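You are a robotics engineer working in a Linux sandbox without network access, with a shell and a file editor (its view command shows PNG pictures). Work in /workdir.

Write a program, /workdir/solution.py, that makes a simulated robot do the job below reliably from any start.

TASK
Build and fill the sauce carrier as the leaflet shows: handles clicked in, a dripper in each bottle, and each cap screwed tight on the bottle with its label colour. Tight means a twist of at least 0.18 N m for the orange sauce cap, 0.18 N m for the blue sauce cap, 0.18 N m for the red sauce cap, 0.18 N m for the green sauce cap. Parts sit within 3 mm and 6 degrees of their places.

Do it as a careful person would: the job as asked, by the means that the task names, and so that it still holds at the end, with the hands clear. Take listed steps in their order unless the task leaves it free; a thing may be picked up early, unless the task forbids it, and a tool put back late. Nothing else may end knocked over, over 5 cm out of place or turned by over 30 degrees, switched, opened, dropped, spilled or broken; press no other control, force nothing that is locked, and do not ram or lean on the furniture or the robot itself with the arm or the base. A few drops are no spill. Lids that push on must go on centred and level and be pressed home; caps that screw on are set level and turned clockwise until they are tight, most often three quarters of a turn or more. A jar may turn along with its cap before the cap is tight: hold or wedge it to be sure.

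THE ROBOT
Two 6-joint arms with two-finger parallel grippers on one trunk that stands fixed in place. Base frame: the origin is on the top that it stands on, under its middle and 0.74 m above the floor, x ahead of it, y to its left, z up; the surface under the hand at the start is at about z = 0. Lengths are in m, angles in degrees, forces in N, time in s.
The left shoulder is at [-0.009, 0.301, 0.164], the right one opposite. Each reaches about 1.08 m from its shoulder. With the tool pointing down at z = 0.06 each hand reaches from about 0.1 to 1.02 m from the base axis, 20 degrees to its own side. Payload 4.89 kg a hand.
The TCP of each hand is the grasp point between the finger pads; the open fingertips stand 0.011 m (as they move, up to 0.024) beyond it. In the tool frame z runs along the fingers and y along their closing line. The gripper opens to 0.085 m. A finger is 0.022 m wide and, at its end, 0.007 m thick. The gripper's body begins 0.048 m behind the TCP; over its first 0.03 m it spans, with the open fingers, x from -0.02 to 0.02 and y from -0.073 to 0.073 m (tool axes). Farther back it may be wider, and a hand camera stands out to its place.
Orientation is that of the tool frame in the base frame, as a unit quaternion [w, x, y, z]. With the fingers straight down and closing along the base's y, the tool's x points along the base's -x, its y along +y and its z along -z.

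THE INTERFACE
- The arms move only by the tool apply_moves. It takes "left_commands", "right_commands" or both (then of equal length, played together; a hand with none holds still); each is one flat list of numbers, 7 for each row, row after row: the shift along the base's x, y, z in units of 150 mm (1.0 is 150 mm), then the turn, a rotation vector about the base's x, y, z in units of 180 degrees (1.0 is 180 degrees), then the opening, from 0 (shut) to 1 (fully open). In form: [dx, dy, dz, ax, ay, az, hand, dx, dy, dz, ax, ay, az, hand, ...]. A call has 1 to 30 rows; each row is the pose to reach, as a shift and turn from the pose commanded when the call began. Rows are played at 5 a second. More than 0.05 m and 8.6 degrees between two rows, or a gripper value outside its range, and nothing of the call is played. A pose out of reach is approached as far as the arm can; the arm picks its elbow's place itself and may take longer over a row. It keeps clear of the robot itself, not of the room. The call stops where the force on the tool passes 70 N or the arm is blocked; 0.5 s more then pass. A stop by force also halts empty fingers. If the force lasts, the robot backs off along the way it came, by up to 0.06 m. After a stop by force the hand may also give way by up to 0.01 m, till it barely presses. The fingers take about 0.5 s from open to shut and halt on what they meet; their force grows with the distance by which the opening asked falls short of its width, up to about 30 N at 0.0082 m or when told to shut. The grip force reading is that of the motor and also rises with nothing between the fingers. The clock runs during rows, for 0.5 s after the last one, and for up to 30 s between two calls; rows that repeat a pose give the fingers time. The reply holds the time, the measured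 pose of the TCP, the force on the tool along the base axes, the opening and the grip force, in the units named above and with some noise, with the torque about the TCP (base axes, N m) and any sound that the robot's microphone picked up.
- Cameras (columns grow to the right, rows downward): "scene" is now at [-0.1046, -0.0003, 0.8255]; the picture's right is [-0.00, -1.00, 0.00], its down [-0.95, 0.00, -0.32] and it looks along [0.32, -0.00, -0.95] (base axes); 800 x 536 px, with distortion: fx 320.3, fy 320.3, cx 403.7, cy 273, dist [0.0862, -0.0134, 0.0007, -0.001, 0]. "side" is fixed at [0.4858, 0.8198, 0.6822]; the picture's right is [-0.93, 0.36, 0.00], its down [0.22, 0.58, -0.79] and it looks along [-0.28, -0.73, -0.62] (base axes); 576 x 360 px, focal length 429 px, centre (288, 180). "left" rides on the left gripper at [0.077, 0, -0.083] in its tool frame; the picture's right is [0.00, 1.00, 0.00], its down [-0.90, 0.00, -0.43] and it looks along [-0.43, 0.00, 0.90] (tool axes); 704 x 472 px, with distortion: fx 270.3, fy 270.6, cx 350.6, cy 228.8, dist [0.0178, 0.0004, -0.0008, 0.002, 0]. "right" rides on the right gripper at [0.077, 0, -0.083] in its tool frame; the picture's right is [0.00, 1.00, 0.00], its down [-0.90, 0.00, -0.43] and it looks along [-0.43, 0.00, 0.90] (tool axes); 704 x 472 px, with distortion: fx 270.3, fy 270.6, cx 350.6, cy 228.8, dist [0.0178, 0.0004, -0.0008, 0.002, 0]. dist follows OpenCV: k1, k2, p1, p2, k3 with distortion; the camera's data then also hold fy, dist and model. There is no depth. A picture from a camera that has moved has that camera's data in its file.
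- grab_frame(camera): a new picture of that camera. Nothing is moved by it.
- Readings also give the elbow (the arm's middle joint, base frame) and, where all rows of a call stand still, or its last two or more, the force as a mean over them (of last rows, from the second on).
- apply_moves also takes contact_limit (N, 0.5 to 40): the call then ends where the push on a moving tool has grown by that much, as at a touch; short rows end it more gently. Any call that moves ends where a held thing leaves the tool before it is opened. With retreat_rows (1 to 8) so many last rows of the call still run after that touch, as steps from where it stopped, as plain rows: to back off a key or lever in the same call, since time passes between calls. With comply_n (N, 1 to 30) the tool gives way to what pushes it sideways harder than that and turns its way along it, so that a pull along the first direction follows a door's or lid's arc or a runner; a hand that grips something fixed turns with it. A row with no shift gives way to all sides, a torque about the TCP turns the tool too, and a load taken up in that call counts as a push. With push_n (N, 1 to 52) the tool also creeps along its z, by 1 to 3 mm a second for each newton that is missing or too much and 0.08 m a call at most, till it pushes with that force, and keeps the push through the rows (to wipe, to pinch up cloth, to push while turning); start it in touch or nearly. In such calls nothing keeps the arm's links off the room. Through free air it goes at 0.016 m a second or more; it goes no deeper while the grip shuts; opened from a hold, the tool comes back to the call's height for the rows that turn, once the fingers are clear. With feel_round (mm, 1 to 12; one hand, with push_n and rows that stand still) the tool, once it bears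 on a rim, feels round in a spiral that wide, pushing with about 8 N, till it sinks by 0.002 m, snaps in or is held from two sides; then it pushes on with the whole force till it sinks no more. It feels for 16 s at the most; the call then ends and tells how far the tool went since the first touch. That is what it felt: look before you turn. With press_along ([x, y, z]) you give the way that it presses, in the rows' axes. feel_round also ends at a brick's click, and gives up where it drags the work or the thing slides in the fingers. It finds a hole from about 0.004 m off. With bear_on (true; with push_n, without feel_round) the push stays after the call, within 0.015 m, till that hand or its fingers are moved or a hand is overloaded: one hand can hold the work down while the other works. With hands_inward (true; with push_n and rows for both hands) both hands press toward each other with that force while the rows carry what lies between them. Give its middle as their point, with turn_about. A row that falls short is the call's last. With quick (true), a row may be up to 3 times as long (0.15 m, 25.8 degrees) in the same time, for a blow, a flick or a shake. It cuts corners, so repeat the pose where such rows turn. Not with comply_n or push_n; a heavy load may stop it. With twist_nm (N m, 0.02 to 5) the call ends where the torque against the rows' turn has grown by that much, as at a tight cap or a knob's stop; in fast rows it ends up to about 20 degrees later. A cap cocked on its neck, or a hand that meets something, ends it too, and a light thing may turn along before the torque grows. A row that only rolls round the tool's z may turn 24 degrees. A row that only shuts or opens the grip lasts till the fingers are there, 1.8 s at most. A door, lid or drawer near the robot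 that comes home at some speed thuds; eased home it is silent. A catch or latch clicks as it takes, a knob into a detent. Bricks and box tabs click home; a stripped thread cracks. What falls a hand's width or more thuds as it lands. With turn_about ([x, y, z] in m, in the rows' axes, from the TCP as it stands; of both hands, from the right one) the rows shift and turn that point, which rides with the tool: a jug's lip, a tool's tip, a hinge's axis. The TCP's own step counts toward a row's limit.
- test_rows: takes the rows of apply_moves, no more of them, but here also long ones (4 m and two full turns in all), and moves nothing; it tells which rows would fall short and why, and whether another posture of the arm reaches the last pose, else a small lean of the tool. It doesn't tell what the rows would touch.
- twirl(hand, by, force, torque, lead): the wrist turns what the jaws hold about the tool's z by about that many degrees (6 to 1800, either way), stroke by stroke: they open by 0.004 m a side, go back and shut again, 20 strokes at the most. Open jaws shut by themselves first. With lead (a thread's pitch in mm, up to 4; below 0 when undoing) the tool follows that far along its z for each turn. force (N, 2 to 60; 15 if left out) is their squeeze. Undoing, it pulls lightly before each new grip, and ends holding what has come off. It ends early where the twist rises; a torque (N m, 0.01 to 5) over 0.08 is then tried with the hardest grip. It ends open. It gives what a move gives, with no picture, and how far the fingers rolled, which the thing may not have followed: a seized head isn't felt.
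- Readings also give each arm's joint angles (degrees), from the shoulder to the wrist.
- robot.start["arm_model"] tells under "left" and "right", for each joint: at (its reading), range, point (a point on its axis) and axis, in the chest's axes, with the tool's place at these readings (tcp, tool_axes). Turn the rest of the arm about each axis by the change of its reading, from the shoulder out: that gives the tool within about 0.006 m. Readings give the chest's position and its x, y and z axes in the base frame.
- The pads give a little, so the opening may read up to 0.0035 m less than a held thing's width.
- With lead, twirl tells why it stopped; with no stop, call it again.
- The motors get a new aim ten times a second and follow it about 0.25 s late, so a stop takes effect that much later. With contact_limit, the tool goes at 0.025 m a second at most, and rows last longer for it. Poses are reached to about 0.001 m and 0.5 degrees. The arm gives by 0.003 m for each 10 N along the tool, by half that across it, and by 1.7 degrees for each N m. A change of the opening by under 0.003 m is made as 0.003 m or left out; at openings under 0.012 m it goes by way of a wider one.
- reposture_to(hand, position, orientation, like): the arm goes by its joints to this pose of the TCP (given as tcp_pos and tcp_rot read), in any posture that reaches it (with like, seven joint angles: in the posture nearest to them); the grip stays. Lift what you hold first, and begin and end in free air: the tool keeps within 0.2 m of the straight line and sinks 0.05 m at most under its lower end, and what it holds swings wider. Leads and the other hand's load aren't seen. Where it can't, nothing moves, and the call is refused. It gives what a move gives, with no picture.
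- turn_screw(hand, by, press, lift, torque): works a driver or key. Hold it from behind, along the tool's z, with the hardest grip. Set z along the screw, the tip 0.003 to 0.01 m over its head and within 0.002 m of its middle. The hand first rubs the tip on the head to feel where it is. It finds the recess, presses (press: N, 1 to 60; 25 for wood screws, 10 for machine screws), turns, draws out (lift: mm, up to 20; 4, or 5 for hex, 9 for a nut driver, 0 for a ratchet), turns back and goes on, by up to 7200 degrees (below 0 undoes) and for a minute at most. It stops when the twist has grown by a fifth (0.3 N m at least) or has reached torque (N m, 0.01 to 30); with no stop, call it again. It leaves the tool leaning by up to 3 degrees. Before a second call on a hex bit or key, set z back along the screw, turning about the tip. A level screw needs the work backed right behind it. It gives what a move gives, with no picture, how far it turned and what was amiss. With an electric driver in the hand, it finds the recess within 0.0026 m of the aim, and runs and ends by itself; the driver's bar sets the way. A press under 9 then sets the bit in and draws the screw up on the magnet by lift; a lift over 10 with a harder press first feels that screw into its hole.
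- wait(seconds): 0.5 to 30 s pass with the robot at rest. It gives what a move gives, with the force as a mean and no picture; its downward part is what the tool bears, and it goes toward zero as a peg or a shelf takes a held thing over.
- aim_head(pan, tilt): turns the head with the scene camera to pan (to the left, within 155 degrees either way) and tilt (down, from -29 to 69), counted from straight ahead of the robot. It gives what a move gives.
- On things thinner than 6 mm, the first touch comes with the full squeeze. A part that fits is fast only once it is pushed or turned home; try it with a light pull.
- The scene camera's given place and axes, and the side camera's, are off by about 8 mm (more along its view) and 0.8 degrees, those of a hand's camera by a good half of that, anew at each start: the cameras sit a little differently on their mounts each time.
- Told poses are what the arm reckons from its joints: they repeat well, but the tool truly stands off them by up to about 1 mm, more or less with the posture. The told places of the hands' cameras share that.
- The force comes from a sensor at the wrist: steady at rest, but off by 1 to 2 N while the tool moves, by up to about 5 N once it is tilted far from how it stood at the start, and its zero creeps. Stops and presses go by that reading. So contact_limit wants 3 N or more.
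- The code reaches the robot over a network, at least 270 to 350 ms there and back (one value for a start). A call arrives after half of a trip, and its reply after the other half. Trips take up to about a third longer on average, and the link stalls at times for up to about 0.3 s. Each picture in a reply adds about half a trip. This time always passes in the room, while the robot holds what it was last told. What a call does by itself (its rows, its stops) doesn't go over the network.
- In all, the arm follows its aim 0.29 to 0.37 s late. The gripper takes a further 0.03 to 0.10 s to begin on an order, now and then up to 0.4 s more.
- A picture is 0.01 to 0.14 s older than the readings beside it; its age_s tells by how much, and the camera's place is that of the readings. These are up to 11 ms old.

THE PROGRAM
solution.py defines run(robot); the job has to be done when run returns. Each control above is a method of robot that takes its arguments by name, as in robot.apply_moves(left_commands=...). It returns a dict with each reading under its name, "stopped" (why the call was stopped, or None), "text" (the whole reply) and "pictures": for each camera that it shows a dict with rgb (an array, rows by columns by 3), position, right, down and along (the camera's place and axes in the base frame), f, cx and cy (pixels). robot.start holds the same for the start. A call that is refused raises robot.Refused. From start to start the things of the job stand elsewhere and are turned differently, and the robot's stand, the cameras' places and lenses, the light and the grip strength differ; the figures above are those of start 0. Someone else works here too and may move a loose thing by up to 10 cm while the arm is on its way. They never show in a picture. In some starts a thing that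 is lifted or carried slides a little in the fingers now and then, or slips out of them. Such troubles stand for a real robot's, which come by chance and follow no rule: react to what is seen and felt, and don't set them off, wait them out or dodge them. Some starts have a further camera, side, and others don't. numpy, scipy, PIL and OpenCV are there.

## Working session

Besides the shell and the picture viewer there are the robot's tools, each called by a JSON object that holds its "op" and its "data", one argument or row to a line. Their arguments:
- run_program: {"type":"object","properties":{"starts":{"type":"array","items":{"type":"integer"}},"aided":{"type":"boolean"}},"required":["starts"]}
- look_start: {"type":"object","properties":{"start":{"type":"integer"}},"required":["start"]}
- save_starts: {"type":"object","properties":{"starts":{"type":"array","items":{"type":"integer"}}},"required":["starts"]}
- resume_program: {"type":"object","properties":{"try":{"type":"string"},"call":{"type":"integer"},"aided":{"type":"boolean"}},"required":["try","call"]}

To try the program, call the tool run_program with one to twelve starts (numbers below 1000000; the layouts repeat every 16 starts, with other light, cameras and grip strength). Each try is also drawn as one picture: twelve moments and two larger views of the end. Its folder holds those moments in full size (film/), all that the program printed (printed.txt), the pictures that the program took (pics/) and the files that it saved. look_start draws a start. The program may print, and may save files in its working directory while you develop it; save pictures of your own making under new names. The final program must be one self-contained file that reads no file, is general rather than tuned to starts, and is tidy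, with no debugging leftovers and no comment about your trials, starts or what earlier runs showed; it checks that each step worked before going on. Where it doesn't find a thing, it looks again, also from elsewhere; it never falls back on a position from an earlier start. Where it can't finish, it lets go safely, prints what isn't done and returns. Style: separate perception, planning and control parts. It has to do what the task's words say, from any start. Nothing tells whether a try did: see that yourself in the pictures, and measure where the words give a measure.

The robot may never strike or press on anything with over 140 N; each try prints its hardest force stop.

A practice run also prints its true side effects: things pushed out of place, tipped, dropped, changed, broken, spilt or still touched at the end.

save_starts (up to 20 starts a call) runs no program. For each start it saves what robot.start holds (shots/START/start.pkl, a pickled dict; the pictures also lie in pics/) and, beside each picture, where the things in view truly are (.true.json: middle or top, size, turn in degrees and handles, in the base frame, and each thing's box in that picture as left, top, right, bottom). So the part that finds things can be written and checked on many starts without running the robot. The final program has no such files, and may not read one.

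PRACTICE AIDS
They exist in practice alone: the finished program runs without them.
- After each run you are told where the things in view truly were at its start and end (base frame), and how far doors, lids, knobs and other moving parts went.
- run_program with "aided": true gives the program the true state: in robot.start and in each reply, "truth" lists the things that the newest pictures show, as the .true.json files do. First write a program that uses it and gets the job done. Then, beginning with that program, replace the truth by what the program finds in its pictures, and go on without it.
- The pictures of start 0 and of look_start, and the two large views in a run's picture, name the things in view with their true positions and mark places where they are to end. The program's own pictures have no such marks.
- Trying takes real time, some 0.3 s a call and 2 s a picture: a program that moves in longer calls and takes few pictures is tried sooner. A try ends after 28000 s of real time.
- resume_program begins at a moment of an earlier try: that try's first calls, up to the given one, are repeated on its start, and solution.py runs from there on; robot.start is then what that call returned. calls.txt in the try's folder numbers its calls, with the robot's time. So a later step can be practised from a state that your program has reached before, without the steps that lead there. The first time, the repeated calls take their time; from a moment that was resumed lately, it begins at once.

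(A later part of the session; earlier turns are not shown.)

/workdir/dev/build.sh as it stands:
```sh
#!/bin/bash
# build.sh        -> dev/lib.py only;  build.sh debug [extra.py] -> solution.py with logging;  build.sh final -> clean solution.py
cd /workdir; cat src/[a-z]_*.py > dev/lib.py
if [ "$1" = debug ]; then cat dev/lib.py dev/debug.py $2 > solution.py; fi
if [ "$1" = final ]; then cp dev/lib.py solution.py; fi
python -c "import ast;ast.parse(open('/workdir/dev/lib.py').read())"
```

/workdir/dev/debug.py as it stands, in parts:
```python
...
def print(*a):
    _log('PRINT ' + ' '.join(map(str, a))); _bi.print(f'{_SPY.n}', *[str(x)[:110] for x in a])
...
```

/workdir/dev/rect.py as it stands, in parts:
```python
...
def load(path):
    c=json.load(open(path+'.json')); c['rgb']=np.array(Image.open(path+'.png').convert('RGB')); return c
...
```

{"op": "save_starts", "data": {
  "starts": [322,326,329,330,338,342,345,346,354,358,361,362,370,374,377,378,386,390,393,394]
}}

```text
shots/322: start.pkl, pics/000_scene.true.json, pics/000_right.true.json, pics/000_left.true.json, pics/000_side.true.json
shots/326: start.pkl, pics/000_scene.true.json, pics/000_right.true.json, pics/000_left.true.json, pics/000_side.true.json
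shots/329: start.pkl, pics/000_scene.true.json, pics/000_right.true.json, pics/000_left.true.json, pics/000_side.true.json
shots/330: start.pkl, pics/000_scene.true.json, pics/000_right.true.json, pics/000_left.true.json, pics/000_side.true.json
shots/338: start.pkl, pics/000_scene.true.json, pics/000_right.true.json, pics/000_left.true.json, pics/000_side.true.json
shots/342: start.pkl, pics/000_scene.true.json, pics/000_right.true.json, pics/000_left.true.json, pics/000_side.true.json
shots/345: start.pkl, pics/000_scene.true.json, pics/000_right.true.json, pics/000_left.true.json, pics/000_side.true.json
shots/346: start.pkl, pics/000_scene.true.json, pics/000_right.true.json, pics/000_left.true.json, pics/000_side.true.json
shots/354: start.pkl, pics/000_scene.true.json, pics/000_right.true.json, pics/000_left.true.json, pics/000_side.true.json
shots/358: start.pkl, pics/000_scene.true.json, pics/000_right.true.json, pics/000_left.true.json, pics/000_side.true.json
shots/361: start.pkl, pics/000_scene.true.json, pics/000_right.true.json, pics/000_left.true.json, pics/000_side.true.json
shots/362: start.pkl, pics/000_scene.true.json, pics/000_right.true.json, pics/000_left.true.json, pics/000_side.true.json
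shots/370: start.pkl, pics/000_scene.true.json, pics/000_right.true.json, pics/000_left.true.json, pics/000_side.true.json
shots/374: start.pkl, pics/000_scene.true.json, pics/000_right.true.json, pics/000_left.true.json, pics/000_side.true.json
shots/377: start.pkl, pics/000_scene.true.json, pics/000_right.true.json, pics/000_left.true.json, pics/000_side.true.json
shots/378: start.pkl, pics/000_scene.true.json, pics/000_right.true.json, pics/000_left.true.json, pics/000_side.true.json
shots/386: start.pkl, pics/000_scene.true.json, pics/000_right.true.json, pics/000_left.true.json, pics/000_side.true.json
shots/390: start.pkl, pics/000_scene.true.json, pics/000_right.true.json, pics/000_left.true.json, pics/000_side.true.json
shots/393: start.pkl, pics/000_scene.true.json, pics/000_right.true.json, pics/000_left.true.json, pics/000_side.true.json
shots/394: start.pkl, pics/000_scene.true.json, pics/000_right.true.json, pics/000_left.true.json, pics/000_side.true.json
```

```bash
cd /workdir; cat > dev/t_post.py <<'E'
import pickle,glob,numpy as np,sys
np.set_printoptions(precision=2,suppress=True,linewidth=200)
S=sorted(int(p.split('/')[-2]) for p in glob.glob('/workdir/shots/*/start.pkl'))
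for s in sorted(S,key=lambda s:(s%16,s)):
    d=pickle.load(open(f'/workdir/shots/{s}/start.pkl','rb'))
    print(s%16,s,*[(np.round(d[a+'_joint angles']).astype(int).tolist(),np.round(d[a+'_tcp_pos'],2).tolist()) for a in('left','right')])
E
python dev/t_post.py | sed 's/, / /g'
```

```text
0 0 ([30 9 0 88 98 90 30] [0.47 0.02 0.29]) ([-26 -1 0 98 98 90 -26] [0.55 -0.51 0.3])
0 16 ([30 22 0 69 91 90 30] [0.56 -0.02 0.31]) ([-36 -2 0 91 89 90 -36] [0.53 -0.59 0.35])
0 304 ([28 21 0 71 92 90 28] [0.56 -0.0 0.31]) ([-38 -1 0 99 98 90 -38] [0.52 -0.61 0.29])
1 1 ([9 0 0 101 101 90 9] [0.52 0.21 0.27]) ([6 11 0 83 93 90 6] [0.61 -0.22 0.32])
1 305 ([-2 -11 0 100 89 90 -2] [0.47 0.3 0.35]) ([9 0 0 98 99 90 9] [0.52 -0.21 0.29])
2 2 ([-88 2 0 96 98 90 -88] [0.21 0.92 0.29]) ([0 -4 0 105 101 90 0] [0.51 -0.28 0.27])
2 18 ([-73 8 0 90 98 90 -73] [0.35 0.9 0.29]) ([0 -4 0 105 101 90 1] [0.51 -0.28 0.27])
2 306 ([-88 1 0 92 93 90 -88] [0.21 0.91 0.33]) ([0 -4 0 105 101 90 1] [0.51 -0.28 0.27])
2 322 ([-72 7 0 90 97 90 -72] [0.35 0.89 0.3]) ([0 -4 0 105 101 90 1] [0.51 -0.28 0.27])
2 338 ([-88 1 0 88 89 90 -88] [0.21 0.91 0.35]) ([0 -4 0 105 101 90 0] [0.51 -0.28 0.27])
2 354 ([-73 8 0 90 97 90 -73] [0.35 0.9 0.3]) ([0 -4 0 105 101 90 0] [0.51 -0.28 0.27])
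2 370 ([-73 7 0 84 92 90 -73] [0.35 0.9 0.33]) ([0 -4 0 105 101 90 0] [0.51 -0.28 0.27])
2 386 ([-73 7 0 83 90 90 -73] [0.35 0.9 0.35]) ([0 -4 0 105 101 90 0] [0.51 -0.28 0.27])
3 3 ([6 -3 0 102 99 90 6] [0.51 0.24 0.28]) ([15 5 0 88 93 90 15] [0.54 -0.15 0.32])
3 131 ([-3 -12 0 103 92 90 -3] [0.47 0.3 0.33]) ([5 5 0 87 92 90 5] [0.58 -0.24 0.33])
3 307 ([8 -1 0 102 102 90 8] [0.52 0.22 0.27]) ([11 1 0 95 96 90 11] [0.53 -0.19 0.31])
4 4 ([29 21 0 65 86 90 29] [0.56 -0.01 0.34]) ([-28 2 0 90 92 90 -28] [0.57 -0.54 0.33])
4 20 ([26 19 0 79 98 90 26] [0.56 0.02 0.27]) ([-30 -9 0 107 98 90 -30] [0.49 -0.51 0.29])
4 36 ([39 5 0 83 87 90 39] [0.39 -0.01 0.36]) ([-11 -18 0 116 97 90 -11] [0.43 -0.36 0.28])
4 52 ([24 16 0 76 92 90 24] [0.56 0.05 0.32]) ([-19 -2 0 92 90 90 -19] [0.56 -0.45 0.35])
4 308 ([30 22 0 66 89 90 30] [0.56 -0.02 0.32]) ([-15 -14 0 110 96 90 -15] [0.47 -0.39 0.29])
4 50004 ([31 10 0 90 100 90 31] [0.47 0.02 0.27]) ([-18 -10 0 106 96 90 -18] [0.5 -0.42 0.3])
4 999988 ([23 15 0 85 100 90 23] [0.56 0.06 0.26]) ([-25 -9 0 110 100 90 -25] [0.49 -0.47 0.27])
5 5 ([7 5 0 92 96 90 7] [0.57 0.23 0.3]) ([15 6 0 84 90 90 15] [0.54 -0.15 0.35])
5 133 ([-3 0 0 89 88 90 -3] [0.56 0.31 0.36]) ([9 16 0 80 95 90 9] [0.64 -0.19 0.3])
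5 309 ([9 0 0 99 98 90 9] [0.52 0.21 0.29]) ([10 0 0 91 92 90 10] [0.52 -0.2 0.34])
6 6 ([-27 -19 0 111 92 90 -27] [0.43 0.46 0.31]) ([35 15 0 82 96 90 35] [0.47 0.03 0.29])
6 22 ([-73 8 0 87 96 90 -73] [0.35 0.91 0.3]) ([39 20 0 76 97 90 39] [0.47 0.09 0.28])
6 134 ([111 -82 0 67 -15 90 111] [0.09 0.86 0.36]) ([42 9 0 81 90 90 42] [0.39 0.06 0.34])
6 310 ([-71 0 0 89 89 90 -71] [0.35 0.84 0.36]) ([29 21 0 70 91 90 29] [0.56 0.01 0.32])
6 326 ([-34 -24 0 107 83 90 -34] [0.4 0.48 0.36]) ([35 16 0 86 101 90 35] [0.47 0.03 0.26])
6 342 ([-71 0 0 93 93 90 -71] [0.35 0.84 0.32]) ([35 15 0 82 97 90 35] [0.47 0.03 0.29])
6 358 ([-71 0 0 92 92 90 -71] [0.35 0.84 0.34]) ([35 15 0 78 93 90 35] [0.47 0.03 0.31])
6 374 ([-32 -23 0 111 88 90 -32] [0.41 0.48 0.33]) ([41 8 0 84 92 90 41] [0.39 0.04 0.33])
6 390 ([-71 0 0 98 98 90 -71] [0.35 0.84 0.29]) ([37 18 0 81 99 90 37] [0.47 0.06 0.26])
7 7 ([6 -4 0 95 91 90 6] [0.51 0.24 0.34]) ([6 10 0 90 99 90 6] [0.6 -0.23 0.28])
7 311 ([4 -5 0 103 98 90 4] [0.5 0.26 0.29]) ([17 9 0 91 100 90 17] [0.55 -0.13 0.27])
8 8 ([-64 6 0 89 95 90 -64] [0.42 0.84 0.31]) ([39 5 0 85 90 90 39] [0.39 0.02 0.34])
8 312 ([-64 6 0 83 90 90 -64] [0.42 0.85 0.35]) ([26 18 0 80 99 90 26] [0.56 -0.03 0.26])
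8 1000 ([-64 7 0 90 97 90 -64] [0.42 0.85 0.3]) ([32 12 0 89 101 90 32] [0.47 -0.0 0.26])
9 9 ([-72 6 0 85 92 90 -72] [0.35 0.89 0.33]) ([41 8 0 87 95 90 41] [0.39 0.04 0.31])
9 313 ([-40 -32 0 116 84 90 -40] [0.35 0.49 0.33]) ([42 10 0 85 95 90 42] [0.38 0.06 0.31])
9 329 ([-40 -22 0 113 91 90 -40] [0.4 0.53 0.31]) ([40 6 0 87 94 90 40] [0.39 0.03 0.32])
9 345 ([-72 7 0 94 102 90 -72] [0.35 0.89 0.26]) ([40 20 0 76 96 90 40] [0.47 0.09 0.28])
9 361 ([-72 7 0 96 102 90 -72] [0.35 0.89 0.26]) ([36 16 0 83 99 90 36] [0.47 0.04 0.27])
9 377 ([-72 6 0 91 97 90 -72] [0.35 0.89 0.3]) ([40 6 0 84 90 90 40] [0.39 0.02 0.35])
9 393 ([-28 -18 0 113 95 90 -28] [0.44 0.47 0.29]) ([35 15 0 86 101 90 35] [0.47 0.03 0.26])
9 1001 ([-72 7 0 84 91 90 -73] [0.35 0.9 0.34]) ([29 22 0 70 92 90 29] [0.56 0.01 0.3])
10 10 ([-73 7 0 90 97 90 -73] [0.35 0.9 0.3]) ([35 15 0 85 100 90 35] [0.47 0.03 0.26])
10 314 ([-73 7 0 84 91 90 -73] [0.35 0.9 0.33]) ([33 13 0 88 102 90 33] [0.47 0.01 0.26])
10 330 ([-72 6 0 86 92 90 -72] [0.35 0.89 0.33]) ([39 20 0 74 94 90 39] [0.47 0.09 0.29])
10 346 ([-73 7 0 86 93 90 -73] [0.35 0.9 0.32]) ([33 13 0 85 98 90 33] [0.47 0.01 0.29])
10 362 ([-32 -26 0 110 84 90 -32] [0.39 0.47 0.35]) ([40 20 0 71 92 90 40] [0.46 0.09 0.31])
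10 378 ([-72 6 0 93 100 90 -72] [0.35 0.89 0.28]) ([38 4 0 85 89 90 38] [0.39 0.0 0.35])
10 394 ([-73 8 0 93 101 90 -73] [0.35 0.9 0.27]) ([43 10 0 84 94 90 43] [0.38 0.06 0.31])
10 1002 ([-40 -24 0 107 83 90 -40] [0.39 0.52 0.36]) ([34 13 0 81 94 90 34] [0.47 0.02 0.31])
11 11 ([-12 7 0 80 87 90 -12] [0.62 0.4 0.36]) ([17 8 0 82 90 90 17] [0.55 -0.13 0.34])
11 315 ([7 -1 0 104 103 90 7] [0.51 0.23 0.26]) ([10 1 0 96 97 90 10] [0.52 -0.2 0.3])
11 1003 ([-9 4 0 89 93 90 -9] [0.6 0.37 0.32]) ([18 8 0 84 92 90 18] [0.55 -0.12 0.33])
12 12 ([-73 8 0 94 102 90 -73] [0.35 0.9 0.26]) ([33 12 0 78 90 90 33] [0.47 0.01 0.34])
12 108 ([-88 1 0 96 96 90 -88] [0.21 0.91 0.3]) ([42 10 0 86 96 90 42] [0.38 0.06 0.3])
12 300 ([-73 8 0 93 100 90 -73] [0.35 0.9 0.27]) ([42 9 0 79 88 90 42] [0.38 0.05 0.36])
12 316 ([-73 7 0 90 98 90 -73] [0.35 0.9 0.29]) ([39 5 0 85 90 90 39] [0.39 0.02 0.34])
13 13 ([-3 9 0 80 89 90 -3] [0.63 0.31 0.35]) ([11 1 0 91 92 90 11] [0.53 -0.2 0.33])
13 301 ([-4 -2 0 98 96 90 -4] [0.54 0.32 0.3]) ([16 8 0 95 103 90 16] [0.54 -0.14 0.26])
13 317 ([-1 5 0 84 88 90 -1] [0.59 0.3 0.36]) ([9 9 0 93 103 90 9] [0.58 -0.2 0.26])
14 14 ([0 -9 0 97 88 90 0] [0.48 0.28 0.36]) ([24 2 0 86 88 90 24] [0.47 -0.09 0.36])
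14 302 ([-16 7 0 91 99 90 -16] [0.62 0.44 0.28]) ([4 13 0 80 94 90 4] [0.64 -0.24 0.31])
14 318 ([-14 8 0 91 98 90 -14] [0.62 0.42 0.29]) ([15 5 0 86 92 90 15] [0.54 -0.16 0.33])
15 15 ([-80 2 0 95 98 90 -80] [0.28 0.9 0.3]) ([27 19 0 71 90 90 27] [0.56 -0.02 0.33])
15 303 ([-80 3 0 97 99 90 -80] [0.28 0.9 0.28]) ([34 14 0 78 92 90 34] [0.47 0.03 0.32])
15 319 ([-80 2 0 87 89 90 -80] [0.28 0.9 0.36]) ([32 11 0 80 90 90 32] [0.47 -0.0 0.34])
```

```bash
cd /workdir; rm -rf shots/3[0-9][0-9]; cat src/c_kit.py; cat dev/resume.sh
```

```text
# ======================================================================================
# The kit and the hand
# ======================================================================================

FULLY_OPEN = 0.085
FINGER_PLAY = 0.014


def mirrored(spans_list, axis):
    """The boxes and their mirror images along one axis."""
    flipped = [[(-high, -low) if index == axis else (low, high)
                for index, (low, high) in enumerate(spans)] for spans in spans_list]
    return list(spans_list) + flipped


def base_shape():
    end = [[(119.3, 137.3), (-45, 45), (12, 72)], [(112.1, 119.3), (-26.9, 26.9), (12, 72)]]
    end += mirrored([[(112.1, 119.3), (34.4, 45), (12, 72)]], 1)
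    shape = Shape(2.5).boxes([[(-137.3, 137.3), (-48, 48), (0, 12)]] + mirrored(end, 0))
    for hole in grid((-128.4, 128.4), (-28.1, 28.1), [0]):
        shape.rings([(72, 3.5)], shift(hole * MM))
    return shape


def slat_shape():
    teeth = mirrored([[(3.6, 53.4), (-3, 3), (0, 55)], [(60.6, 118), (-3, 3), (0, 55)]], 0)
    return Shape(1.5).boxes([[(-118, 118), (-3, 3), (0, 30)]] + teeth)


def divider_shape():
    hooks = mirrored([[(34.3, 40), (-2.5, 2.5), (20, 30)]], 0)
    return Shape(1.25).boxes([[(-40, 40), (-2.5, 2.5), (30, 56)],
                              [(-26.5, 26.5), (-2.5, 2.5), (0, 30)]] + hooks)


def handle_shape():
    grip, across = [(-15.4, 7.4), (15.4, 7.4)], shift(66.5 * MM * Z) @ turn(X * 90 * DEG)
    shape = Shape().lathe(grip, across).rings(grip, across)
    wire = np.array([(0, 28.1, 0), (0, 28.1, 55), (0, 26.6, 60.8), (0, 22.4, 65), (0, 16, 66.5)])
    for half in wire, wire * [1, -1, 1]:
        for start, step in zip(half, np.diff(half, axis=0)):
            frame = shift(start * MM) @ turn(-X * np.arctan2(step[1], step[2]))
            shape.lathe([(0, 2.9), (length(step), 2.9)], frame)
    return shape


def bottle_shape():
    profile = [(0, 22.6), (18, 22.6), (42, 21.6), (58, 23.2), (82, 23.2), (100, 17.8),
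               (120, 10), (130, 10), (130, 10.9), (142, 10.9)]
    return Shape().lathe(profile).rings([(0, 22.6), (59.3, 23.2), (76.3, 23.2), (142, 10.9), (142, 7.4)])


def dripper_shape():
    profile = [(0, 5.9), (9.2, 6.75), (9.2, 10), (12.2, 10), (12.2, 6.15), (22, 6.05)]
    return Shape(1).lathe(profile).rings([(0, 5.9), (9.2, 10), (12.2, 10), (22, 6.05), (22, 1.7)])


def cap_shape():
    profile = [(0, 14.65), (30, 14.65)]
    return Shape(1.5).lathe(profile).rings(profile)


def tray_shape(half_x, half_y, racks=()):
    shape = Shape(5).boxes(racks)
    floor = [[(-half_x, half_x), (-half_y, half_y), (0, 4)]]
    rims = mirrored([[(half_x - 4, half_x), (-half_y, half_y), (4, 12)]], 0)
    rims += mirrored([[(-half_x, half_x), (half_y - 4, half_y), (4, 12)]], 1)
    for x, y in (half_x, half_y), (-half_x, -half_y):
        shape.lines([(x, -0.88 * y, 12), (x, 0.88 * y, 12)])
        shape.lines([(-0.9 * x, y, 12), (0.9 * x, y, 12)])
    return shape.boxes(floor + rims, creases=False)


def leaflet_shape():
    """The room that the leaning leaflet takes, with its origin in the middle of its lower edge."""
    return Shape().boxes([[(0, 10), (-225, 225), (0, 305)]], turn(Y * 30 * DEG), creases=False)


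@dataclass(frozen=True)
class Pinch:
    """A way to hold a part, in millimetres and degrees.

    The pads meet the part `width` apart, on either side of `point`, and the fingertips reach `bite`
    beyond that point. The hand comes from above and closes along the part's y, unless it is `turned`
    from there. It may lean about its closing line by any of the `leans`, and stand `aside` along its x.
    With `on_shoulder`, the fingertips rest on a shoulder of the part, so that it can't tilt.
    """
    point: tuple
    width: float
    bite: float
    leans: tuple
    turned: tuple = (0, 0, 0)
    aside: float = 0.0
    on_shoulder: bool = False

    @property
    def opening(self):
        return min(max(self.width, 12) * MM + FINGER_PLAY, FULLY_OPEN)


@dataclass(eq=False)
class Kind:
    """What things of one sort have in common.

    `skin` lists points of the surface (mm) that show one of the `colours`, and `tints` tell
    the sauces apart. `rests` are the turns (degrees) from upright in which it can lie, rising, and
    `spins` the turns about its own z that change nothing. Things that are hard to spot are first
    sought on their `tray`, which may have `sockets` for them (x, y in mm, yaw in degrees). A thing
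    counts as seen with `least_in_sight` of its outline in sight, and `least_support` (upright, lying)
    of that on edges. Where its ends are alike in outline, `hole` tells which has a dark hole (0 below,
    1 above) and the radius of the rim round it (mm). The first of the `pinches` is the one to fit it
    with; the others, the surest first, serve to stand it up.
    """
    name: str
    count: int
    shape: Shape
    colours: tuple = ()
    skin: np.ndarray = None
    tints: tuple = ()
    rests: tuple = ((0, 0, 0),)
    spins: tuple = (0, 180)
    tray: "Kind" = None
    sockets: tuple = ()
    viewing_distance: float = 0.24
    least_in_sight: float = 0.6
    least_support: tuple = ()
    hole: tuple = ()
    pinches: tuple = ()

    @property
    def is_round(self):
        return len(self.spins) > 2

    @property
    def sight(self):
        """How far a camera can make out such a thing."""
        return 2.2 * self.viewing_distance

    @cached_property
    def resting_poses(self):
        """One pose for each way of lying, on a floor at z = 0 with the middle over the origin."""
        turns = turn(np.array(self.rests) * DEG) @ shift(-self.shape.middle)
        return shift(-apply(turns, self.shape.corners).min(axis=1) * Z) @ turns


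def band(radius, *heights):
    return np.vstack([circle(6) * radius + Z * height for height in heights])


ANY_SPIN = tuple(range(0, 360, 15))
END_TO_END, TOP_TO_BOTTOM = (0, 0, -90), (90, 0, 0)
SAUCES = ("orange", "blue", "red", "green")
RACKS = [[(50, 131.5), (-126, 126), (4, 18.5)], [(-12, 12), (-120, 120), (4, 18)],
         [(-95, -64.5), (-110, 110), (4, 22)]]
TRAY_FLOOR = 4 * MM
SOCKET_LEANS = (0, 3, -3, 6, -6, 9, -9)
CAP_WIDTH = 29.7 * MM
LOOSE, HELD, FITTED = "loose", "held", "fitted"

LEAFLET = Kind("leaflet", 1, leaflet_shape())
BLUE_TRAY = Kind("blue tray", 1, tray_shape(147.5, 133, RACKS), ("slate",),
                 grid((-125, -40, 30), np.linspace(-110, 110, 6), [4]), spins=(0,), least_support=(0.58,))
WHITE_TRAY = Kind("white tray", 1, tray_shape(149, 120.5), ("white",),
                  grid(np.linspace(-130, 130, 5), np.linspace(-105, 105, 4), [4]),
                  least_in_sight=0.7, least_support=(0.68,))
BASE = Kind("base", 1, base_shape(), ("walnut",),
            np.r_[grid((-90, -30, 30, 90), (-20, 20), [12]), grid((-128, 128), (-40, 0, 40), [72])],
            least_in_sight=0.45, least_support=(0.58,),
            pinches=(Pinch((124.7, 0, 60), 25.2, 14, (0, 15), END_TO_END),))
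SLAT = Kind("slat", 2, slat_shape(), ("wood",), grid((-105, -80, -30, 30, 80, 105), [0], (35, 54)),
            rests=((0, 0, 0), (0, 90, 0), (90, 0, 0)), tray=BLUE_TRAY, sockets=((62, 0, 90), (120, 0, 90)),
            least_in_sight=0.45, least_support=(0.45, 0.55),
            pinches=(Pinch((0, 0, 44), 6, 12, (0, 15, 30)), Pinch((20, 0, 44), 6, 10, (45, 60)),
                     Pinch((0, 0, 27.5), 55, -8.6, (45,), TOP_TO_BOTTOM),
                     Pinch((0, 0, 27.5), 55, 1.6, (0,), TOP_TO_BOTTOM)))
DIVIDER = Kind("divider", 3, divider_shape(), ("wood",), grid((-30, -10, 10, 30), [0], (36, 55)),
               rests=((0, 0, 0), (90, 0, 0)), tray=BLUE_TRAY,
               sockets=((0, -88, 90), (0, 0, 90), (0, 88, 90)),
               least_in_sight=0.45, least_support=(0.52, 0.6),
               pinches=(Pinch((0, 0, 47), 5, 10, (0, 15, 30)), Pinch((0, 0, 30), 80, -9.1, (45,), END_TO_END),
                        Pinch((0, 0, 34), 80, -2.8, (70, 110), END_TO_END),
                        Pinch((0, 0, 34), 80, 1.1, (90,), END_TO_END)))
HANDLE = Kind("handle", 2, handle_shape(), ("red",),
              apply(turn(X * 90 * DEG), band(4, -11, 11)) + 66.5 * Z,
              rests=((0, 0, 0), (0, 86, 0)), tray=BLUE_TRAY, sockets=((-80, -60, 0), (-80, 60, 0)),
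              least_support=(0.48, 0.45),
              pinches=(Pinch((0, 0, 52), 62, 9, (0, 15, 30, 45, 60)), Pinch((0, 0, 44), 62, 1, (70,)),
                       Pinch((0, 0, 42), 62, -1.8, (55,)), Pinch((0, 0, 66.5), 14.8, 3, (80, 90, 100), TOP_TO_BOTTOM),
                       Pinch((0, 28.1, 40), 5.8, 2, (70, 85, 100))))
BOTTLE = Kind("bottle", 4, bottle_shape(), ("orange", "white", "red", "green"),
              np.r_[band(16, 15), band(16, 92), band(11, 106)],
              tints=((0.33, 0.36), (0.06, 0.13), (0.78, 0.5), (0.02, 0.48)),
              rests=((0, 0, 0), (0, 90, 0)), spins=ANY_SPIN, least_in_sight=0.7, least_support=(0.48, 0.5),
              pinches=(Pinch((0, 0, 135), 22.4, 13, (0, 15, 30)),
                       Pinch((0, 0, 66), 46.4, 14, (30, 45, 60, 90, 115)),
                       Pinch((0, 0, 70), 46.4, 6, (45, 60, 90, 115)), Pinch((0, 0, 14), 45.2, 7, (70, 90, 115))))
DRIPPER = Kind("dripper", 4, dripper_shape(), ("white",), np.r_[band(8, 12), band(4.5, 22)],
               rests=((0, 0, 0), (0, 70, 0), (0, 110, 0)), spins=ANY_SPIN,
               tray=WHITE_TRAY, viewing_distance=0.14, least_in_sight=0.8, least_support=(0.36, 0.42), hole=(1, 4),
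               pinches=(Pinch((0, 0, 18), 12.5, 6.2, (0,), on_shoulder=True),
                        Pinch((0, 0, 10.7), 20.2, 3, (35, 60, 90, 120)),
                        *(Pinch((0, 0, 10.8), width, 3, (35, 60, 90, 120, 145), (skew, 0, 0), aside=6)
                          for skew, width in ((0, 20.2), (30, 21.5), (-30, 21.5), (62, 24.8), (-62, 24.8)))))
CAP = Kind("cap", 4, cap_shape(), SAUCES, np.r_[band(10, 8), band(10, 28)],
           tints=((0.46, 0.54), (-0.3, -0.32), (1.0, 0.17), (-0.32, 0.38)),
           rests=((0, 0, 0), (0, 90, 0)), spins=ANY_SPIN, least_in_sight=0.7, least_support=(0.6, 0.71),
           pinches=(Pinch((0, 0, 20), 29.7, 8, (0, 15, 30, 45, 60)),))
TRAYS = (BLUE_TRAY, WHITE_TRAY)
FIXTURES = TRAYS + (BASE,)
PARTS = (BOTTLE, CAP, HANDLE, SLAT, DIVIDER, DRIPPER)
KINDS = FIXTURES + PARTS


@dataclass(eq=False)
class Thing:
    """One thing, as last seen.

    `extent` tells how much outline that sighting rested on, and `tints` holds the tints of all
    sightings. A thing that sits in a socket or a seat has a `carrier`, and goes along with it.
    """
    kind: Kind
    pose: np.ndarray
    tints: tuple = ()
    support: float = 0.0
    extent: float = 0.0
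    sauce: str = ""
    doubted: bool = False
    state: str = LOOSE
    carrier: "Thing" = None

    @property
    def middle(self):
        return apply(self.pose, self.kind.shape.middle)

    @property
    def top(self):
        return apply(self.pose, self.kind.shape.bounds.high * Z)

    @property
    def corners(self):
        return apply(self.pose, self.kind.shape.corners)

    def distance(self, points):
        return self.kind.shape.distance(apply(inverse(self.pose), points))

    def overlaps(self, other):
        return any(a.distance(apply(b.pose, b.kind.shape.cores)).min() < -MM
                   for a, b in ((self, other), (other, self)))


def fingertip(width):
    """How far the fingertips stand beyond the TCP at this opening."""
    return -0.0328 + np.sqrt(0.0572 ** 2 - (width / 2 - 0.0057) ** 2)


def hand_shape(width):
    """The fingers, their links and the palm in the tool frame."""
    gap, tip = width / 2 / MM, fingertip(width) / MM
    finger = [[(-11, 11), (gap, gap + 7), (tip - 37.5, tip)],
              [(-7.5, 7.5), (gap + 7, gap + 13), (tip - 37.5, tip - 6)],
              [(-14, 14), (gap, gap + 32), (tip - 55, tip - 37.5)],
              [(-19, 19), (max(gap * 0.6, 5), 72), (-90, tip - 55)]]
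    return Shape(50).boxes(mirrored(finger, 1) + [[(-20, 20), (-45, 45), (-90, -54)]])


def open_fingers():
    """The edges of the fully open fingers that a hand's camera sees."""
    shape = Shape(1.5)
    for chain in ([(10.54, 49.82, -25), (10.62, 49.75, -10)],
                  [(10.81, 49.48, -1), (10.74, 49.45, 6)],
                  [(10.05, 48.91, 8.63), (10.05, 42.74, 8.57)],
                  [(6, 42.85, 10.9), (-6, 42.85, 10.9)],
                  [(-11.28, 42.98, 5), (-11.48, 43.07, -25)],
                  [(9.17, 28.03, -50.98), (8.88, 19.59, -60.48)],
                  [(11.22, 74.8, -46.08), (11.88, 74.36, -38.16)],
                  [(8.18, 65.77, -34.24), (8.33, 60.65, -32.52)]):
        shape.lines(chain).lines(np.array(chain) * [1, -1, 1])
    return shape


OPEN_FINGERS = open_fingers()
CAMERA_HOUSINGS = Shape().boxes([[(60, 98), (-21, 21), (-120, -78)], [(-55, -33), (-20, 20), (-125, -80)]],
                                creases=False)
SIDES = ("left", "right")
OTHER = {"left": "right", "right": "left"}
#!/bin/bash
# resume.sh RUN_startS N [extra.py]: build solution.py that restores the state stored at look N
cd /workdir; python - "$1" "$2" <<'P'
import pickle,sys
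f=open(f'/workdir/runs/{sys.argv[1]}/looks.pkl','rb')
while True:
    l=pickle.load(f)
    if l['n']==int(sys.argv[2]): break
l.pop('truth'); l.pop('frame')
open('/tmp/_res.py','w').write(f"_RESUME = _pk.loads({pickle.dumps(l)!r})\n")
P
cat $3 /dev/null >> /tmp/_res.py; dev/build.sh debug /tmp/_res.py
```

```bash
cd /workdir; cat src/e_finding.py
```

```text
# ======================================================================================
# Perception: finding things and keeping track of them
# ======================================================================================

CLOSE_SUPPORT = 0.32
QUICK_SEARCH, THOROUGH_SEARCH = 1.2e5, 2e6


@lru_cache(maxsize=None)
def sketch_of(shape, direction):
    """About eighty outline points and their tangents, as seen from this direction."""
    points, tangents = shape.outline(shape.middle + 0.35 * unit(np.array(direction, float)))
    chosen = np.unique(np.linspace(0, len(points) - 1, 80).astype(int))
    return points[chosen], tangents[chosen]


def colour_share(view, kind, colours, poses):
    pixels = view.project(apply(poses, kind.skin * MM))
    return view.share(view.picture.has_colour(colours, pixels), pixels)


def rough_scores(view, kind, colours, poses, coarseness):
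    """How well colours and edges agree with a thing in each of the poses."""
    scores = colour_share(view, kind, colours, poses)
    scores[scores < 0.55] = 0
    eyes = apply(inverse(poses), [view.eye])[:, 0]
    directions = np.round(3 * unit(eyes - kind.shape.middle))
    for direction in np.unique(directions[scores > 0], axis=0):
        alike = np.all(directions == direction, axis=1) & (scores > 0)
        scores[alike] *= view.share(*view.picture.rough_support(
            *sketch_of(kind.shape, tuple(direction)), inverse(view.pose) @ poses[alike], coarseness))
    return scores


def likely_poses(view, kind, colours, rest, area, floor_at, effort):
    """Searches an area (middle, radius), coarse to fine, for things in one resting pose.

    The best poses come first. None come if it would take more than `effort` trials.
    """
    radius = length(apply(rest, kind.shape.corners)[:, :2]).max()
    on_end = is_upright(rest)
    coarsest = int(np.clip(np.round(np.log2(radius / 0.02)), 1, 3))
    step = 2 * MM * 2 ** coarsest
    yaws = np.arange(0, 2 * np.pi / (len(kind.spins) if on_end else 1), step / radius)
    turns = not (kind.is_round and on_end)
    span = step * np.arange(-(area[1] // step), area[1] // step + 1)
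    places = grid(span, span, [0]) + area[0] * [1, 1, 0]
    places = places[length(places - view.eye) < kind.sight]
    around = np.r_[0.2 * circle(4), 0.6 * circle(6)] * radius + apply(rest, kind.skin * MM)[:, 2].mean() * Z
    pixels = view.project(places[:, None] + around)
    places = places[view.share(view.picture.has_colour(colours, pixels), pixels) > 0]
    states = (places[:, None] + np.outer(yaws if turns else [0], Z)).reshape(-1, 3)
    for coarseness in range(coarsest, -1, -1):
        if not 0 < len(states) < effort:
            return np.zeros((0, 4, 4))
        poses = standing(np.c_[states[:, :2], floor_at(states)], states[:, 2]) @ rest
        scores = np.concatenate([rough_scores(view, kind, colours, poses[first:first + 20000], coarseness)
                                 for first in range(0, len(poses), 20000)])
        kept = np.argsort(-scores)[:min(1000, np.sum(scores > 0.33 * kind.least_support[0]))]
        halves = np.array([-0.5, 0.5]) * MM * 2 ** coarseness
        states = (states[kept, None] + grid(halves, halves, halves / radius if turns else [0])).reshape(-1, 3)
    return poses[kept]


def distinct(poses, points, gap, count):
    """The first few poses that put the points at least `gap` from where the earlier ones do."""
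    chosen = []
    while len(poses) and len(chosen) < count:
        chosen.append(poses[0])
        poses = poses[length(apply(poses, points) - apply(poses[0], points)).max(axis=1) > gap]
    return chosen


def right_way_round(view, kind, pose):
    """Whether the end that faces the camera has a dark hole just if it should. None if that can't be seen."""
    if not kind.hole:
        return True
    ends = apply(pose, [0 * Z, kind.shape.bounds.high * Z])
    nearer = np.argmin(length(ends - view.eye))
    sight = view.eye - ends[nearer]
    if abs(unit(sight) @ pose[:3, 2]) < 0.3:
        return None
    end_with_hole, rim = kind.hole
    across = unit(np.cross(pose[:3, 2], sight))
    middles = ends[nearer] + grid(*[np.linspace(-MM, MM, 5)] * 2) @ [across, np.cross(across, unit(sight))]
    left, middle, right = (sample(view.picture.rgb, view.project(middles + side * rim * MM * across)).mean(axis=1)
                           for side in (-1, 0, 1))
    return bool(np.any(middle < 0.86 * np.minimum(left, right)) == (nearer == end_with_hole))


def sighting(view, kind, pose, settled, expected=False):
    """The thing that the view shows at about this pose, or None. Less will do where it is expected.

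    `settled(kind, pose)` tells how a thing that lies about there rests on the ground. One that lies
    so that its ends can't be told apart is doubted.
    """
    lying = not is_upright(pose)
    least_support = kind.least_support[lying] * (0.72 if expected else 1)
    yaw_sigma = 3 * DEG if lying or not kind.is_round else 0
    to_camera = inverse(view.pose)
    if lying:
        before, after = apply(np.array([pose, settled(kind, pose)]), [kind.shape.middle])[:, 0]
        pose = settled(kind, shift((view.eye - before) * (after - before)[2] / max((view.eye - before)[2], 0.1)) @ pose)
    for _ in range(1 + lying):
        pose = nudged(pose, fit_edges([(view, kind.shape)], lambda step: [to_camera @ nudged(pose, step)],
                                      [5 * MM, 5 * MM, 0, 0, 0, yaw_sigma], (2.5, 1.4, 0.8)))
        pose = settled(kind, pose) if lying else pose
    match = EdgeMatch(view, kind.shape, pose, 1)
    skin = apply(pose, kind.skin * MM)
    skin = skin[view.shows(skin)]
    if (match.support < least_support or match.in_sight < kind.least_in_sight or len(skin) < 2
            or view.picture.has_colour(kind.colours, view.project(skin)).mean() < 0.5):
        return None
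    way_round = right_way_round(view, kind, pose)
    if way_round is False:
        if not lying:
            return None
        pose = settled(kind, pose @ shift(2 * kind.shape.middle) @ turn(np.pi * X))
    return Thing(kind, pose, (tint_of(view, skin),), match.support, match.weights.sum(),
                 doubted=lying and way_round is None and not expected)


def fit_together(views, things, motion, sigma, spreads_px):
    """Refines the level motion that lays the things, as one body, onto the edges in their views.

    Gives the support and the motion.
    """
    pivot = shift(things[0].middle)
    turns = not (things[0].kind.is_round and is_upright(things[0].pose))

    def moved(step):
        return nudged(pivot, step) @ inverse(pivot) @ motion

    pairs = [(view, thing.kind.shape) for view, thing in zip(views, things)]
    motion = moved(fit_edges(pairs, lambda step: inverse(views[0].pose) @ moved(step) @ [t.pose for t in things],
                             sigma * np.array([1, 1, 0, 0, 0, 10 * turns]), spreads_px))
    return support_of([EdgeMatch(*pair, motion @ thing.pose, 1.2) for pair, thing in zip(pairs, things)]), motion


def pose_in_hand(view, kind, tool_pose, as_grasped):
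    """The held part's pose in the tool frame, as the hand's camera shows it.

    The part may have slid down between the pads, and a handle's round legs may have twisted there.
    Either has to show clearly.
    """
    shape = kind.shape if kind.shape.cones else kind.shape.crosswise
    sigmas = [0.5 * MM, 0.5 * MM, 0.4 * MM, 0, 0, 2.5 * DEG * (kind is HANDLE)]

    def fitted(slide):
        pose = raised(tool_pose @ as_grasped, -slide)
        step = fit_edges([(view, shape)], lambda step: [inverse(view.pose) @ nudged(pose, step)], sigmas,
                         (3, 2, 1.2) if kind is HANDLE else (2, 1.2))
        support = EdgeMatch(view, shape, nudged(pose, step), 1).mean_support
        twist = step[5] * (abs(step[5]) > 0.8 * DEG)
        return support - 0.14 if slide else max(support, 0.3), slide, twist

    _, slide, twist = max(map(fitted, np.arange(0, 23, 1.5) * MM))
    return inverse(tool_pose) @ nudged(tool_pose @ as_grasped, np.r_[-min(slide, 0.012) * Z, twist * Z])


def stances(pose, carrier):
    """The poses that a thing may have about here: in a tray's socket it can lean to either side."""
    if carrier is None or carrier.kind not in TRAYS:
        return [pose]
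    leans = turn(np.outer(SOCKET_LEANS, carrier.pose[:3, 1]) * DEG)
    return shift(apply(pose, 7 * MM * Z)) @ leans @ standing(-7 * MM * Z, yaw_of(pose))


def face_plate_forward(view, base):
    """Turns the base's pose so that its brass plate is on its -y side. False if no plate shows."""
    plate = grid(np.linspace(-35, 35, 9), (-43, -40), [13]) * MM
    strips = [apply(base.pose, plate * [1, sign, 1]) for sign in (1, -1)]
    front, back = (np.median(sample(view.picture.rgb, view.project(strip))[:, 1]) for strip in strips)
    if back > front:
        base.pose = base.pose @ turn(np.pi * Z)
    return min(view.shows(strip).mean() for strip in strips) > 0.8 and max(front, back) > 1.2 * min(front, back)


class Scene:
    """What is known of the things on the table. `phantoms` are sightings that a grasp belied."""

    def __init__(self):
        self.things, self.phantoms = [], []

    def all_of(self, *kinds):
        return [thing for thing in self.things if thing.kind in kinds]

    def sure_of(self, *kinds):
        return [thing for thing in self.all_of(*kinds) if not thing.doubted]

    def besides(self, *things):
        return [thing for thing in self.things if not thing.doubted and thing not in things]

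    def riders_of(self, carrier):
        return [thing for thing in self.things if thing.carrier is carrier]

    def missing(self, *kinds):
        return [kind for kind in kinds if len(self.sure_of(kind)) < kind.count]

    def lacking(self, *kinds):
        """The missing kinds that hold up the work: where parts are all alike, one at hand will do."""
        return [kind for kind in self.missing(*kinds)
                if kind.tints or not any(thing.state == LOOSE for thing in self.sure_of(kind))]

    def floor_at(self, places):
        heights = np.zeros(len(places))
        for tray in self.all_of(*TRAYS):
            local = apply(inverse(tray.pose), places * [1, 1, 0] + TRAY_FLOOR * Z)
            heights[tray.kind.shape.bounds.distance(local) < 0] = TRAY_FLOOR
        return heights

    def ground_at(self, places):
        """The heights of the table and the trays, with their rims and racks."""
        heights = np.zeros(len(places))
        for tray in self.all_of(*TRAYS):
            local = apply(inverse(tray.pose), places)
            for box in tray.kind.shape.solids:
                heights = np.maximum(heights, box.high[2] * (box.beyond(local)[:, :2].max(axis=1) < -0.7 * MM))
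        return heights

    def settled(self, kind, pose):
        """The pose in which a part that lies about so rests on the ground: with its weight lowest."""
        along = unit(pose[:3, 2] * [1, 1, 0])
        ways = np.array([along, np.cross(Z, along) * (not kind.is_round)])
        for most_tilt in 0.3, 0.2, 0.05:
            points, centre = apply(pose, kind.shape.surface), apply(pose, kind.shape.centroid)
            rises = np.c_[np.ones(len(points)), (points - centre) @ ways.T]
            rise, *tilts = linprog([1, 0, 0], -rises, points[:, 2] - self.ground_at(points),
                                   bounds=[(-1, 1)] + [(-most_tilt, most_tilt)] * 2).x
            pose = shift(centre + rise * Z) @ turn(np.cross(tilts @ ways, Z)) @ shift(-centre) @ pose
        return pose

    def move(self, thing, pose):
        """Notes a thing's new pose. What it carries goes along with it."""
        for rider in self.riders_of(thing):
            self.move(rider, pose @ inverse(thing.pose) @ rider.pose)
        thing.pose = pose

    def sockets_for(self, kind):
        """The poses of the tray's sockets for this kind that hold nothing known."""
        poses = [tray.pose @ standing([x * MM, y * MM, TRAY_FLOOR], yaw * DEG)
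                 for tray in self.all_of(kind.tray) for x, y, yaw in kind.sockets]
        return [pose for pose in poses if not any(map(Thing(kind, pose).overlaps, self.sure_of(kind)))]

    def haunts(self, *kinds):
        """The areas (middle, radius) where missing things of these kinds are most likely."""
        return ([(thing.middle * [1, 1, 0], 0.13) for thing in self.all_of(*kinds) if thing.doubted]
                + [(tray.middle, 0.16) for tray in self.all_of(*(kind.tray for kind in kinds))])

    def update(self, view, widen=0.0):
        """Checks the loose things that the view should show, and searches it for missing ones."""
        for kind in KINDS:
            for thing in self.all_of(kind):
                if thing.state == LOOSE and not thing.carrier:
                    self.check(view, thing)
            self._tell_sauces_apart(kind)
            if self.missing(kind):
                self._seek(view, kind, widen)

    def check(self, view, thing):
        """Corrects the pose of a thing that stands free, or marks it as doubted."""
        view, kind = view.past(self.besides(thing)), thing.kind
        distance = length(thing.middle - view.eye)
        in_sight = EdgeMatch(view, kind.shape, thing.pose, 1).in_sight if distance < kind.sight else 0
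        if in_sight < kind.least_in_sight:
            return
        sunk = (kind in PARTS and is_upright(thing.pose)) * (self.floor_at(thing.middle[None])[0] - thing.pose[2, 3])
        seen = sighting(view, kind, raised(thing.pose, sunk), self.settled, expected=not thing.doubted)
        if seen is None:
            thing.doubted |= kind in PARTS and distance < 0.8 * kind.sight and in_sight > kind.least_in_sight + 0.15
            return
        if thing.doubted or abs(sunk) > MM or seen.extent * seen.support > 0.85 * thing.extent * thing.support:
            self.move(thing, seen.pose)
            thing.extent, thing.support = seen.extent, seen.support
        thing.tints += seen.tints
        thing.doubted = seen.doubted

    def measure(self, view, thing):
        """Corrects a thing's pose from a close look. False if it is not there.

        Parts that sit snugly in a carrier have many edges that look alike, so they and the
        carrier are first fitted as one. One that is racked is taken to be there if its tray is.
        """
        whole = thing.carrier if thing.carrier and thing.kind.sockets else thing
        group = [whole] + [rider for rider in self.riders_of(whole) if rider.kind.sockets and not rider.doubted]
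        views = [view.past(self.besides(member)) for member in group]
        fits = [fit_together(views, group, shift(offset), 4 * MM, (2.5, 1.4, 0.8))
                for offset in np.r_[[0 * Z], circle(4) * 3 * MM]]
        support, motion = max(fits, key=lambda fit: fit[0] - 10 * length(apply(fit[1], thing.middle) - thing.middle))
        own_support, own_pose = self._fit_alone(view, thing, motion)
        if thing is not whole and whole.kind not in TRAYS:
            support = own_support
        least_support = min(CLOSE_SUPPORT, 0.6 * thing.kind.least_support[0] if is_upright(own_pose) else 1)
        if support < least_support or right_way_round(view, thing.kind, own_pose) is False:
            thing.doubted = thing.state == LOOSE and not self.riders_of(thing)
            return False
        self.move(whole, motion @ whole.pose)
        self.move(thing, own_pose if is_upright(own_pose) else self.settled(thing.kind, own_pose))
        thing.doubted = False
        return True

    def refer_to(self, view, carrier):
        """Measures a carrier anew, leaving the things that stand loosely in it where they were seen."""
        loose = [(rider, rider.pose) for rider in self.riders_of(carrier) if not rider.kind.sockets]
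        self.measure(view, carrier)
        for rider, pose in loose:
            self.move(rider, pose)

    def disbelieve(self, thing):
        """Notes that this thing could not be taken where it was seen."""
        self.phantoms.append(Thing(thing.kind, thing.pose))
        thing.doubted = True

    def believe_lying(self, *kinds):
        """Takes things whose ends could not be told apart to lie as they seemed to, till a close look tells."""
        for thing in self.all_of(*kinds):
            if thing.kind.hole and not is_upright(thing.pose):
                thing.doubted = False

    def _fit_alone(self, view, thing, motion):
        """The support and the pose of a thing in its likeliest stance, after about this motion."""
        view, fits = view.past(self.besides(thing)), []
        for leaning, stance in enumerate(stances(thing.pose, thing.carrier)):
            sigma, spreads = (MM, (2, 1.2, 0.8)) if leaning else (0.5 * MM, (1.2, 0.8))
            support, own_motion = fit_together([view], [Thing(thing.kind, stance)], motion, sigma, spreads)
            fits.append((support - 0.1 if leaning else max(support, 0.3), support, own_motion @ stance))
        return max(fits, key=lambda fit: fit[0])[1:]

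    def _seek(self, view, kind, widen):
        lost = [thing for thing in self.all_of(kind) if thing.doubted]
        for socket, tray in itertools.product(self.sockets_for(kind), self.all_of(kind.tray)):
            if any(length((thing.middle - socket[:3, 3])[:2]) < 0.04 for thing in lost):
                self._seek_in_socket(view, kind, stances(socket, tray), tray)
            elif len(self.all_of(kind)) < kind.count or widen:
                self._seek_in_socket(view, kind, [socket], tray)
        if widen or lost or not kind.sockets:
            for middle, radius in self.haunts(kind):
                self._search(view, kind, (middle, radius + widen), THOROUGH_SEARCH)
        if kind.tray is None:
            self._search(view, kind, (view.eye, kind.sight), THOROUGH_SEARCH if widen else QUICK_SEARCH)
        if not self.missing(*TRAYS) and not self.all_of(LEAFLET):
            corners = np.vstack([tray.corners for tray in self.all_of(*TRAYS)])
            behind_trays = [corners[:, 0].max() + 0.015, (corners[:, 1].min() + corners[:, 1].max()) / 2, 0]
            self.things.append(Thing(LEAFLET, shift(behind_trays)))

    def _seek_in_socket(self, view, kind, poses, tray):
        for pose in poses:
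            seen = sighting(view.past(self.besides()), kind, pose, self.settled, expected=True)
            if seen and length(seen.pose[:3, 3] - pose[:3, 3]) < 5 * MM:
                seen.pose, seen.carrier = poses[0], tray
                self._add(seen)
                return

    def _search(self, view, kind, area, effort):
        floor_at = self.floor_at if kind in PARTS else lambda places: np.zeros(len(places))
        found = {thing.sauce for thing in self.sure_of(kind)}
        palettes = [([colour for colour, sauce in zip(kind.colours, SAUCES) if sauce not in found], effort)]
        palettes += [([colour], effort / 5) for colour, sauce in zip(kind.colours, SAUCES) if sauce in found]
        likely_rests = [rest for rest in kind.resting_poses if apply(rest, kind.shape.middle)[2] < 0.1]
        for rest, (colours, trials) in itertools.product(likely_rests, palettes):
            if not self.missing(kind):
                return
            clear_view = view.past(self.besides())
            poses = likely_poses(clear_view, kind, colours, rest, area, floor_at, trials)
            seen = []
            for spot in distinct(poses, [kind.shape.middle], 0.02, kind.count + 2):
                nearby = poses[length(apply(poses - spot, [kind.shape.middle])[:, 0]) <= 0.02]
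                tries = [sighting(clear_view, kind, pose, self.settled)
                         for pose in distinct(nearby, kind.shape.bounds.corners, 4 * MM, 3)]
                seen.append(max(filter(None, tries), key=lambda thing: thing.support, default=None))
            for thing in sorted(filter(None, seen), key=lambda thing: -thing.support):
                if kind is not BASE or face_plate_forward(clear_view, thing):
                    self._add(thing)

    def _add(self, new):
        rivals = self.besides() if new.kind in PARTS else self.sure_of(*FIXTURES)
        belied = [old for old in self.phantoms
                  if old.kind is new.kind and max(length(old.middle - new.middle), length(old.top - new.top)) < 0.008]
        if (not self.missing(new.kind) or len(belied) > 1
                or any(new.overlaps(thing) for thing in rivals if thing is not new.carrier)):
            return
        alike = self.all_of(new.kind)
        stale = [thing for thing in alike if thing.doubted]
        if len(alike) == new.kind.count or any(new.overlaps(thing) for thing in stale):
            old = min(stale, key=lambda thing: length(thing.middle - new.middle))
            self.move(old, new.pose)
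            vars(old).update(vars(new))
        else:
            self.things.append(new)
        self._tell_sauces_apart(new.kind)

    def _tell_sauces_apart(self, kind):
        """Gives the loose things of a kind the sauces that are left, so that their tints agree best."""
        things = [thing for thing in self.sure_of(kind) if thing.state == LOOSE]
        taken = [thing.sauce for thing in self.sure_of(kind) if thing.state != LOOSE]
        if kind.tints and things:
            unlike = cdist([np.median(thing.tints, axis=0) for thing in things], kind.tints, "sqeuclidean")
            for row, column in zip(*linear_sum_assignment(unlike + 100 * np.isin(SAUCES, taken))):
                things[row].sauce = SAUCES[column]
```

```bash
cd /workdir; cat dev/sub.py; python - <<'E'
import pickle,numpy as np
d=pickle.load(open('shots/134/start.pkl','rb'))
print({k:v for k,v in d['arm_model']['left'].items() if k in('at','range')})
print(d['left_elbow'], d['left_tcp_pos'], d['left_tcp_rot'])
E
grep -n grab_frame runs/036_start133/calls.txt | awk '{print $1,$2}' | cut -d: -f2 | tr '\n' ';'; echo; grep -n grab_frame runs/036_start131/calls.txt | awk '{print $1,$2}' | cut -d: -f2 | tr '\n' ';'
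```

```text
def sub(path, old, new, count=1):
    path=path if '/' in path else __import__('glob').glob(f'/workdir/src/{path}_*.py')[0]
    s=open(path).read(); assert old in s, (path, old[:70]); open(path,'w').write(s.replace(old,new,count))
def between(path, a, b, new):
    """replace from marker a up to (not including) marker b; b=None -> end"""
    path=path if '/' in path else __import__('glob').glob(f'/workdir/src/{path}_*.py')[0]
    s=open(path).read(); i=s.index(a); j=len(s) if b is None else s.index(b,i+1); open(path,'w').write(s[:i]+new+s[j:])
{'at': [110.73, -82.43, 0.0, 67.1, -15.35, 89.96, 110.71], 'range': [[-170.0, 170.0], [-95.0, 112.0], [0.0, 0.0], [2.0, 164.0], [-66.0, 273.0], [-170.0, 170.0], [-175.0, 175.0]]}
[0.2031, 0.817, 0.2199] [0.0851, 0.865, 0.3559] [0.0, 0.0, 1.0, 0.0]
1 0.2;3 2.1;5 4.6;7 9.1;8 10.5;9 13.6;11 15.8;13 18.7;15 23.2;16 24.4;19 35.8;21 42.4;23 54.2;31 67.2;34 74.0;46 105.1;48 110.6;54 121.4;57 127.9;93 202.8;133 287.0;189 403.5;199 425.8;208 440.1;211 446.6;214 453.4;228 495.3;238 510.5;241 516.2;244 524.5;257 554.0;267 569.4;270 575.0;273 580.9;285 623.4;293 636.2;296 641.6;299 647.4;310 670.6;317 682.7;320 688.2;323 693.9;336 736.5;343 748.2;347 760.2;350 773.5;361 797.0;369 810.5;372 816.2;375 822.2;
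1 0.2;3 2.2;5 4.5;7 9.2;8 10.5;9 13.7;11 15.7;13 18.3;15 22.9;16 24.2;19 35.2;21 40.0;24 47.4;26 53.2;31 73.1;33 81.3;43 98.6;45 107.6;53 121.8;59 138.4;70 166.5;72 171.7;79 187.7;81 196.1;83 201.8;89 216.6;91 225.1;93 230.8;102 249.6;104 257.9;106 264.0;112 278.9;114 287.4;116 296.9;118 307.2;121 320.8;123 330.5;125 342.7;127 352.3;129 364.8;131 376.0;133 386.9;136 420.6;139 436.4;141 442.3;144 453.2;146 459.5;
```

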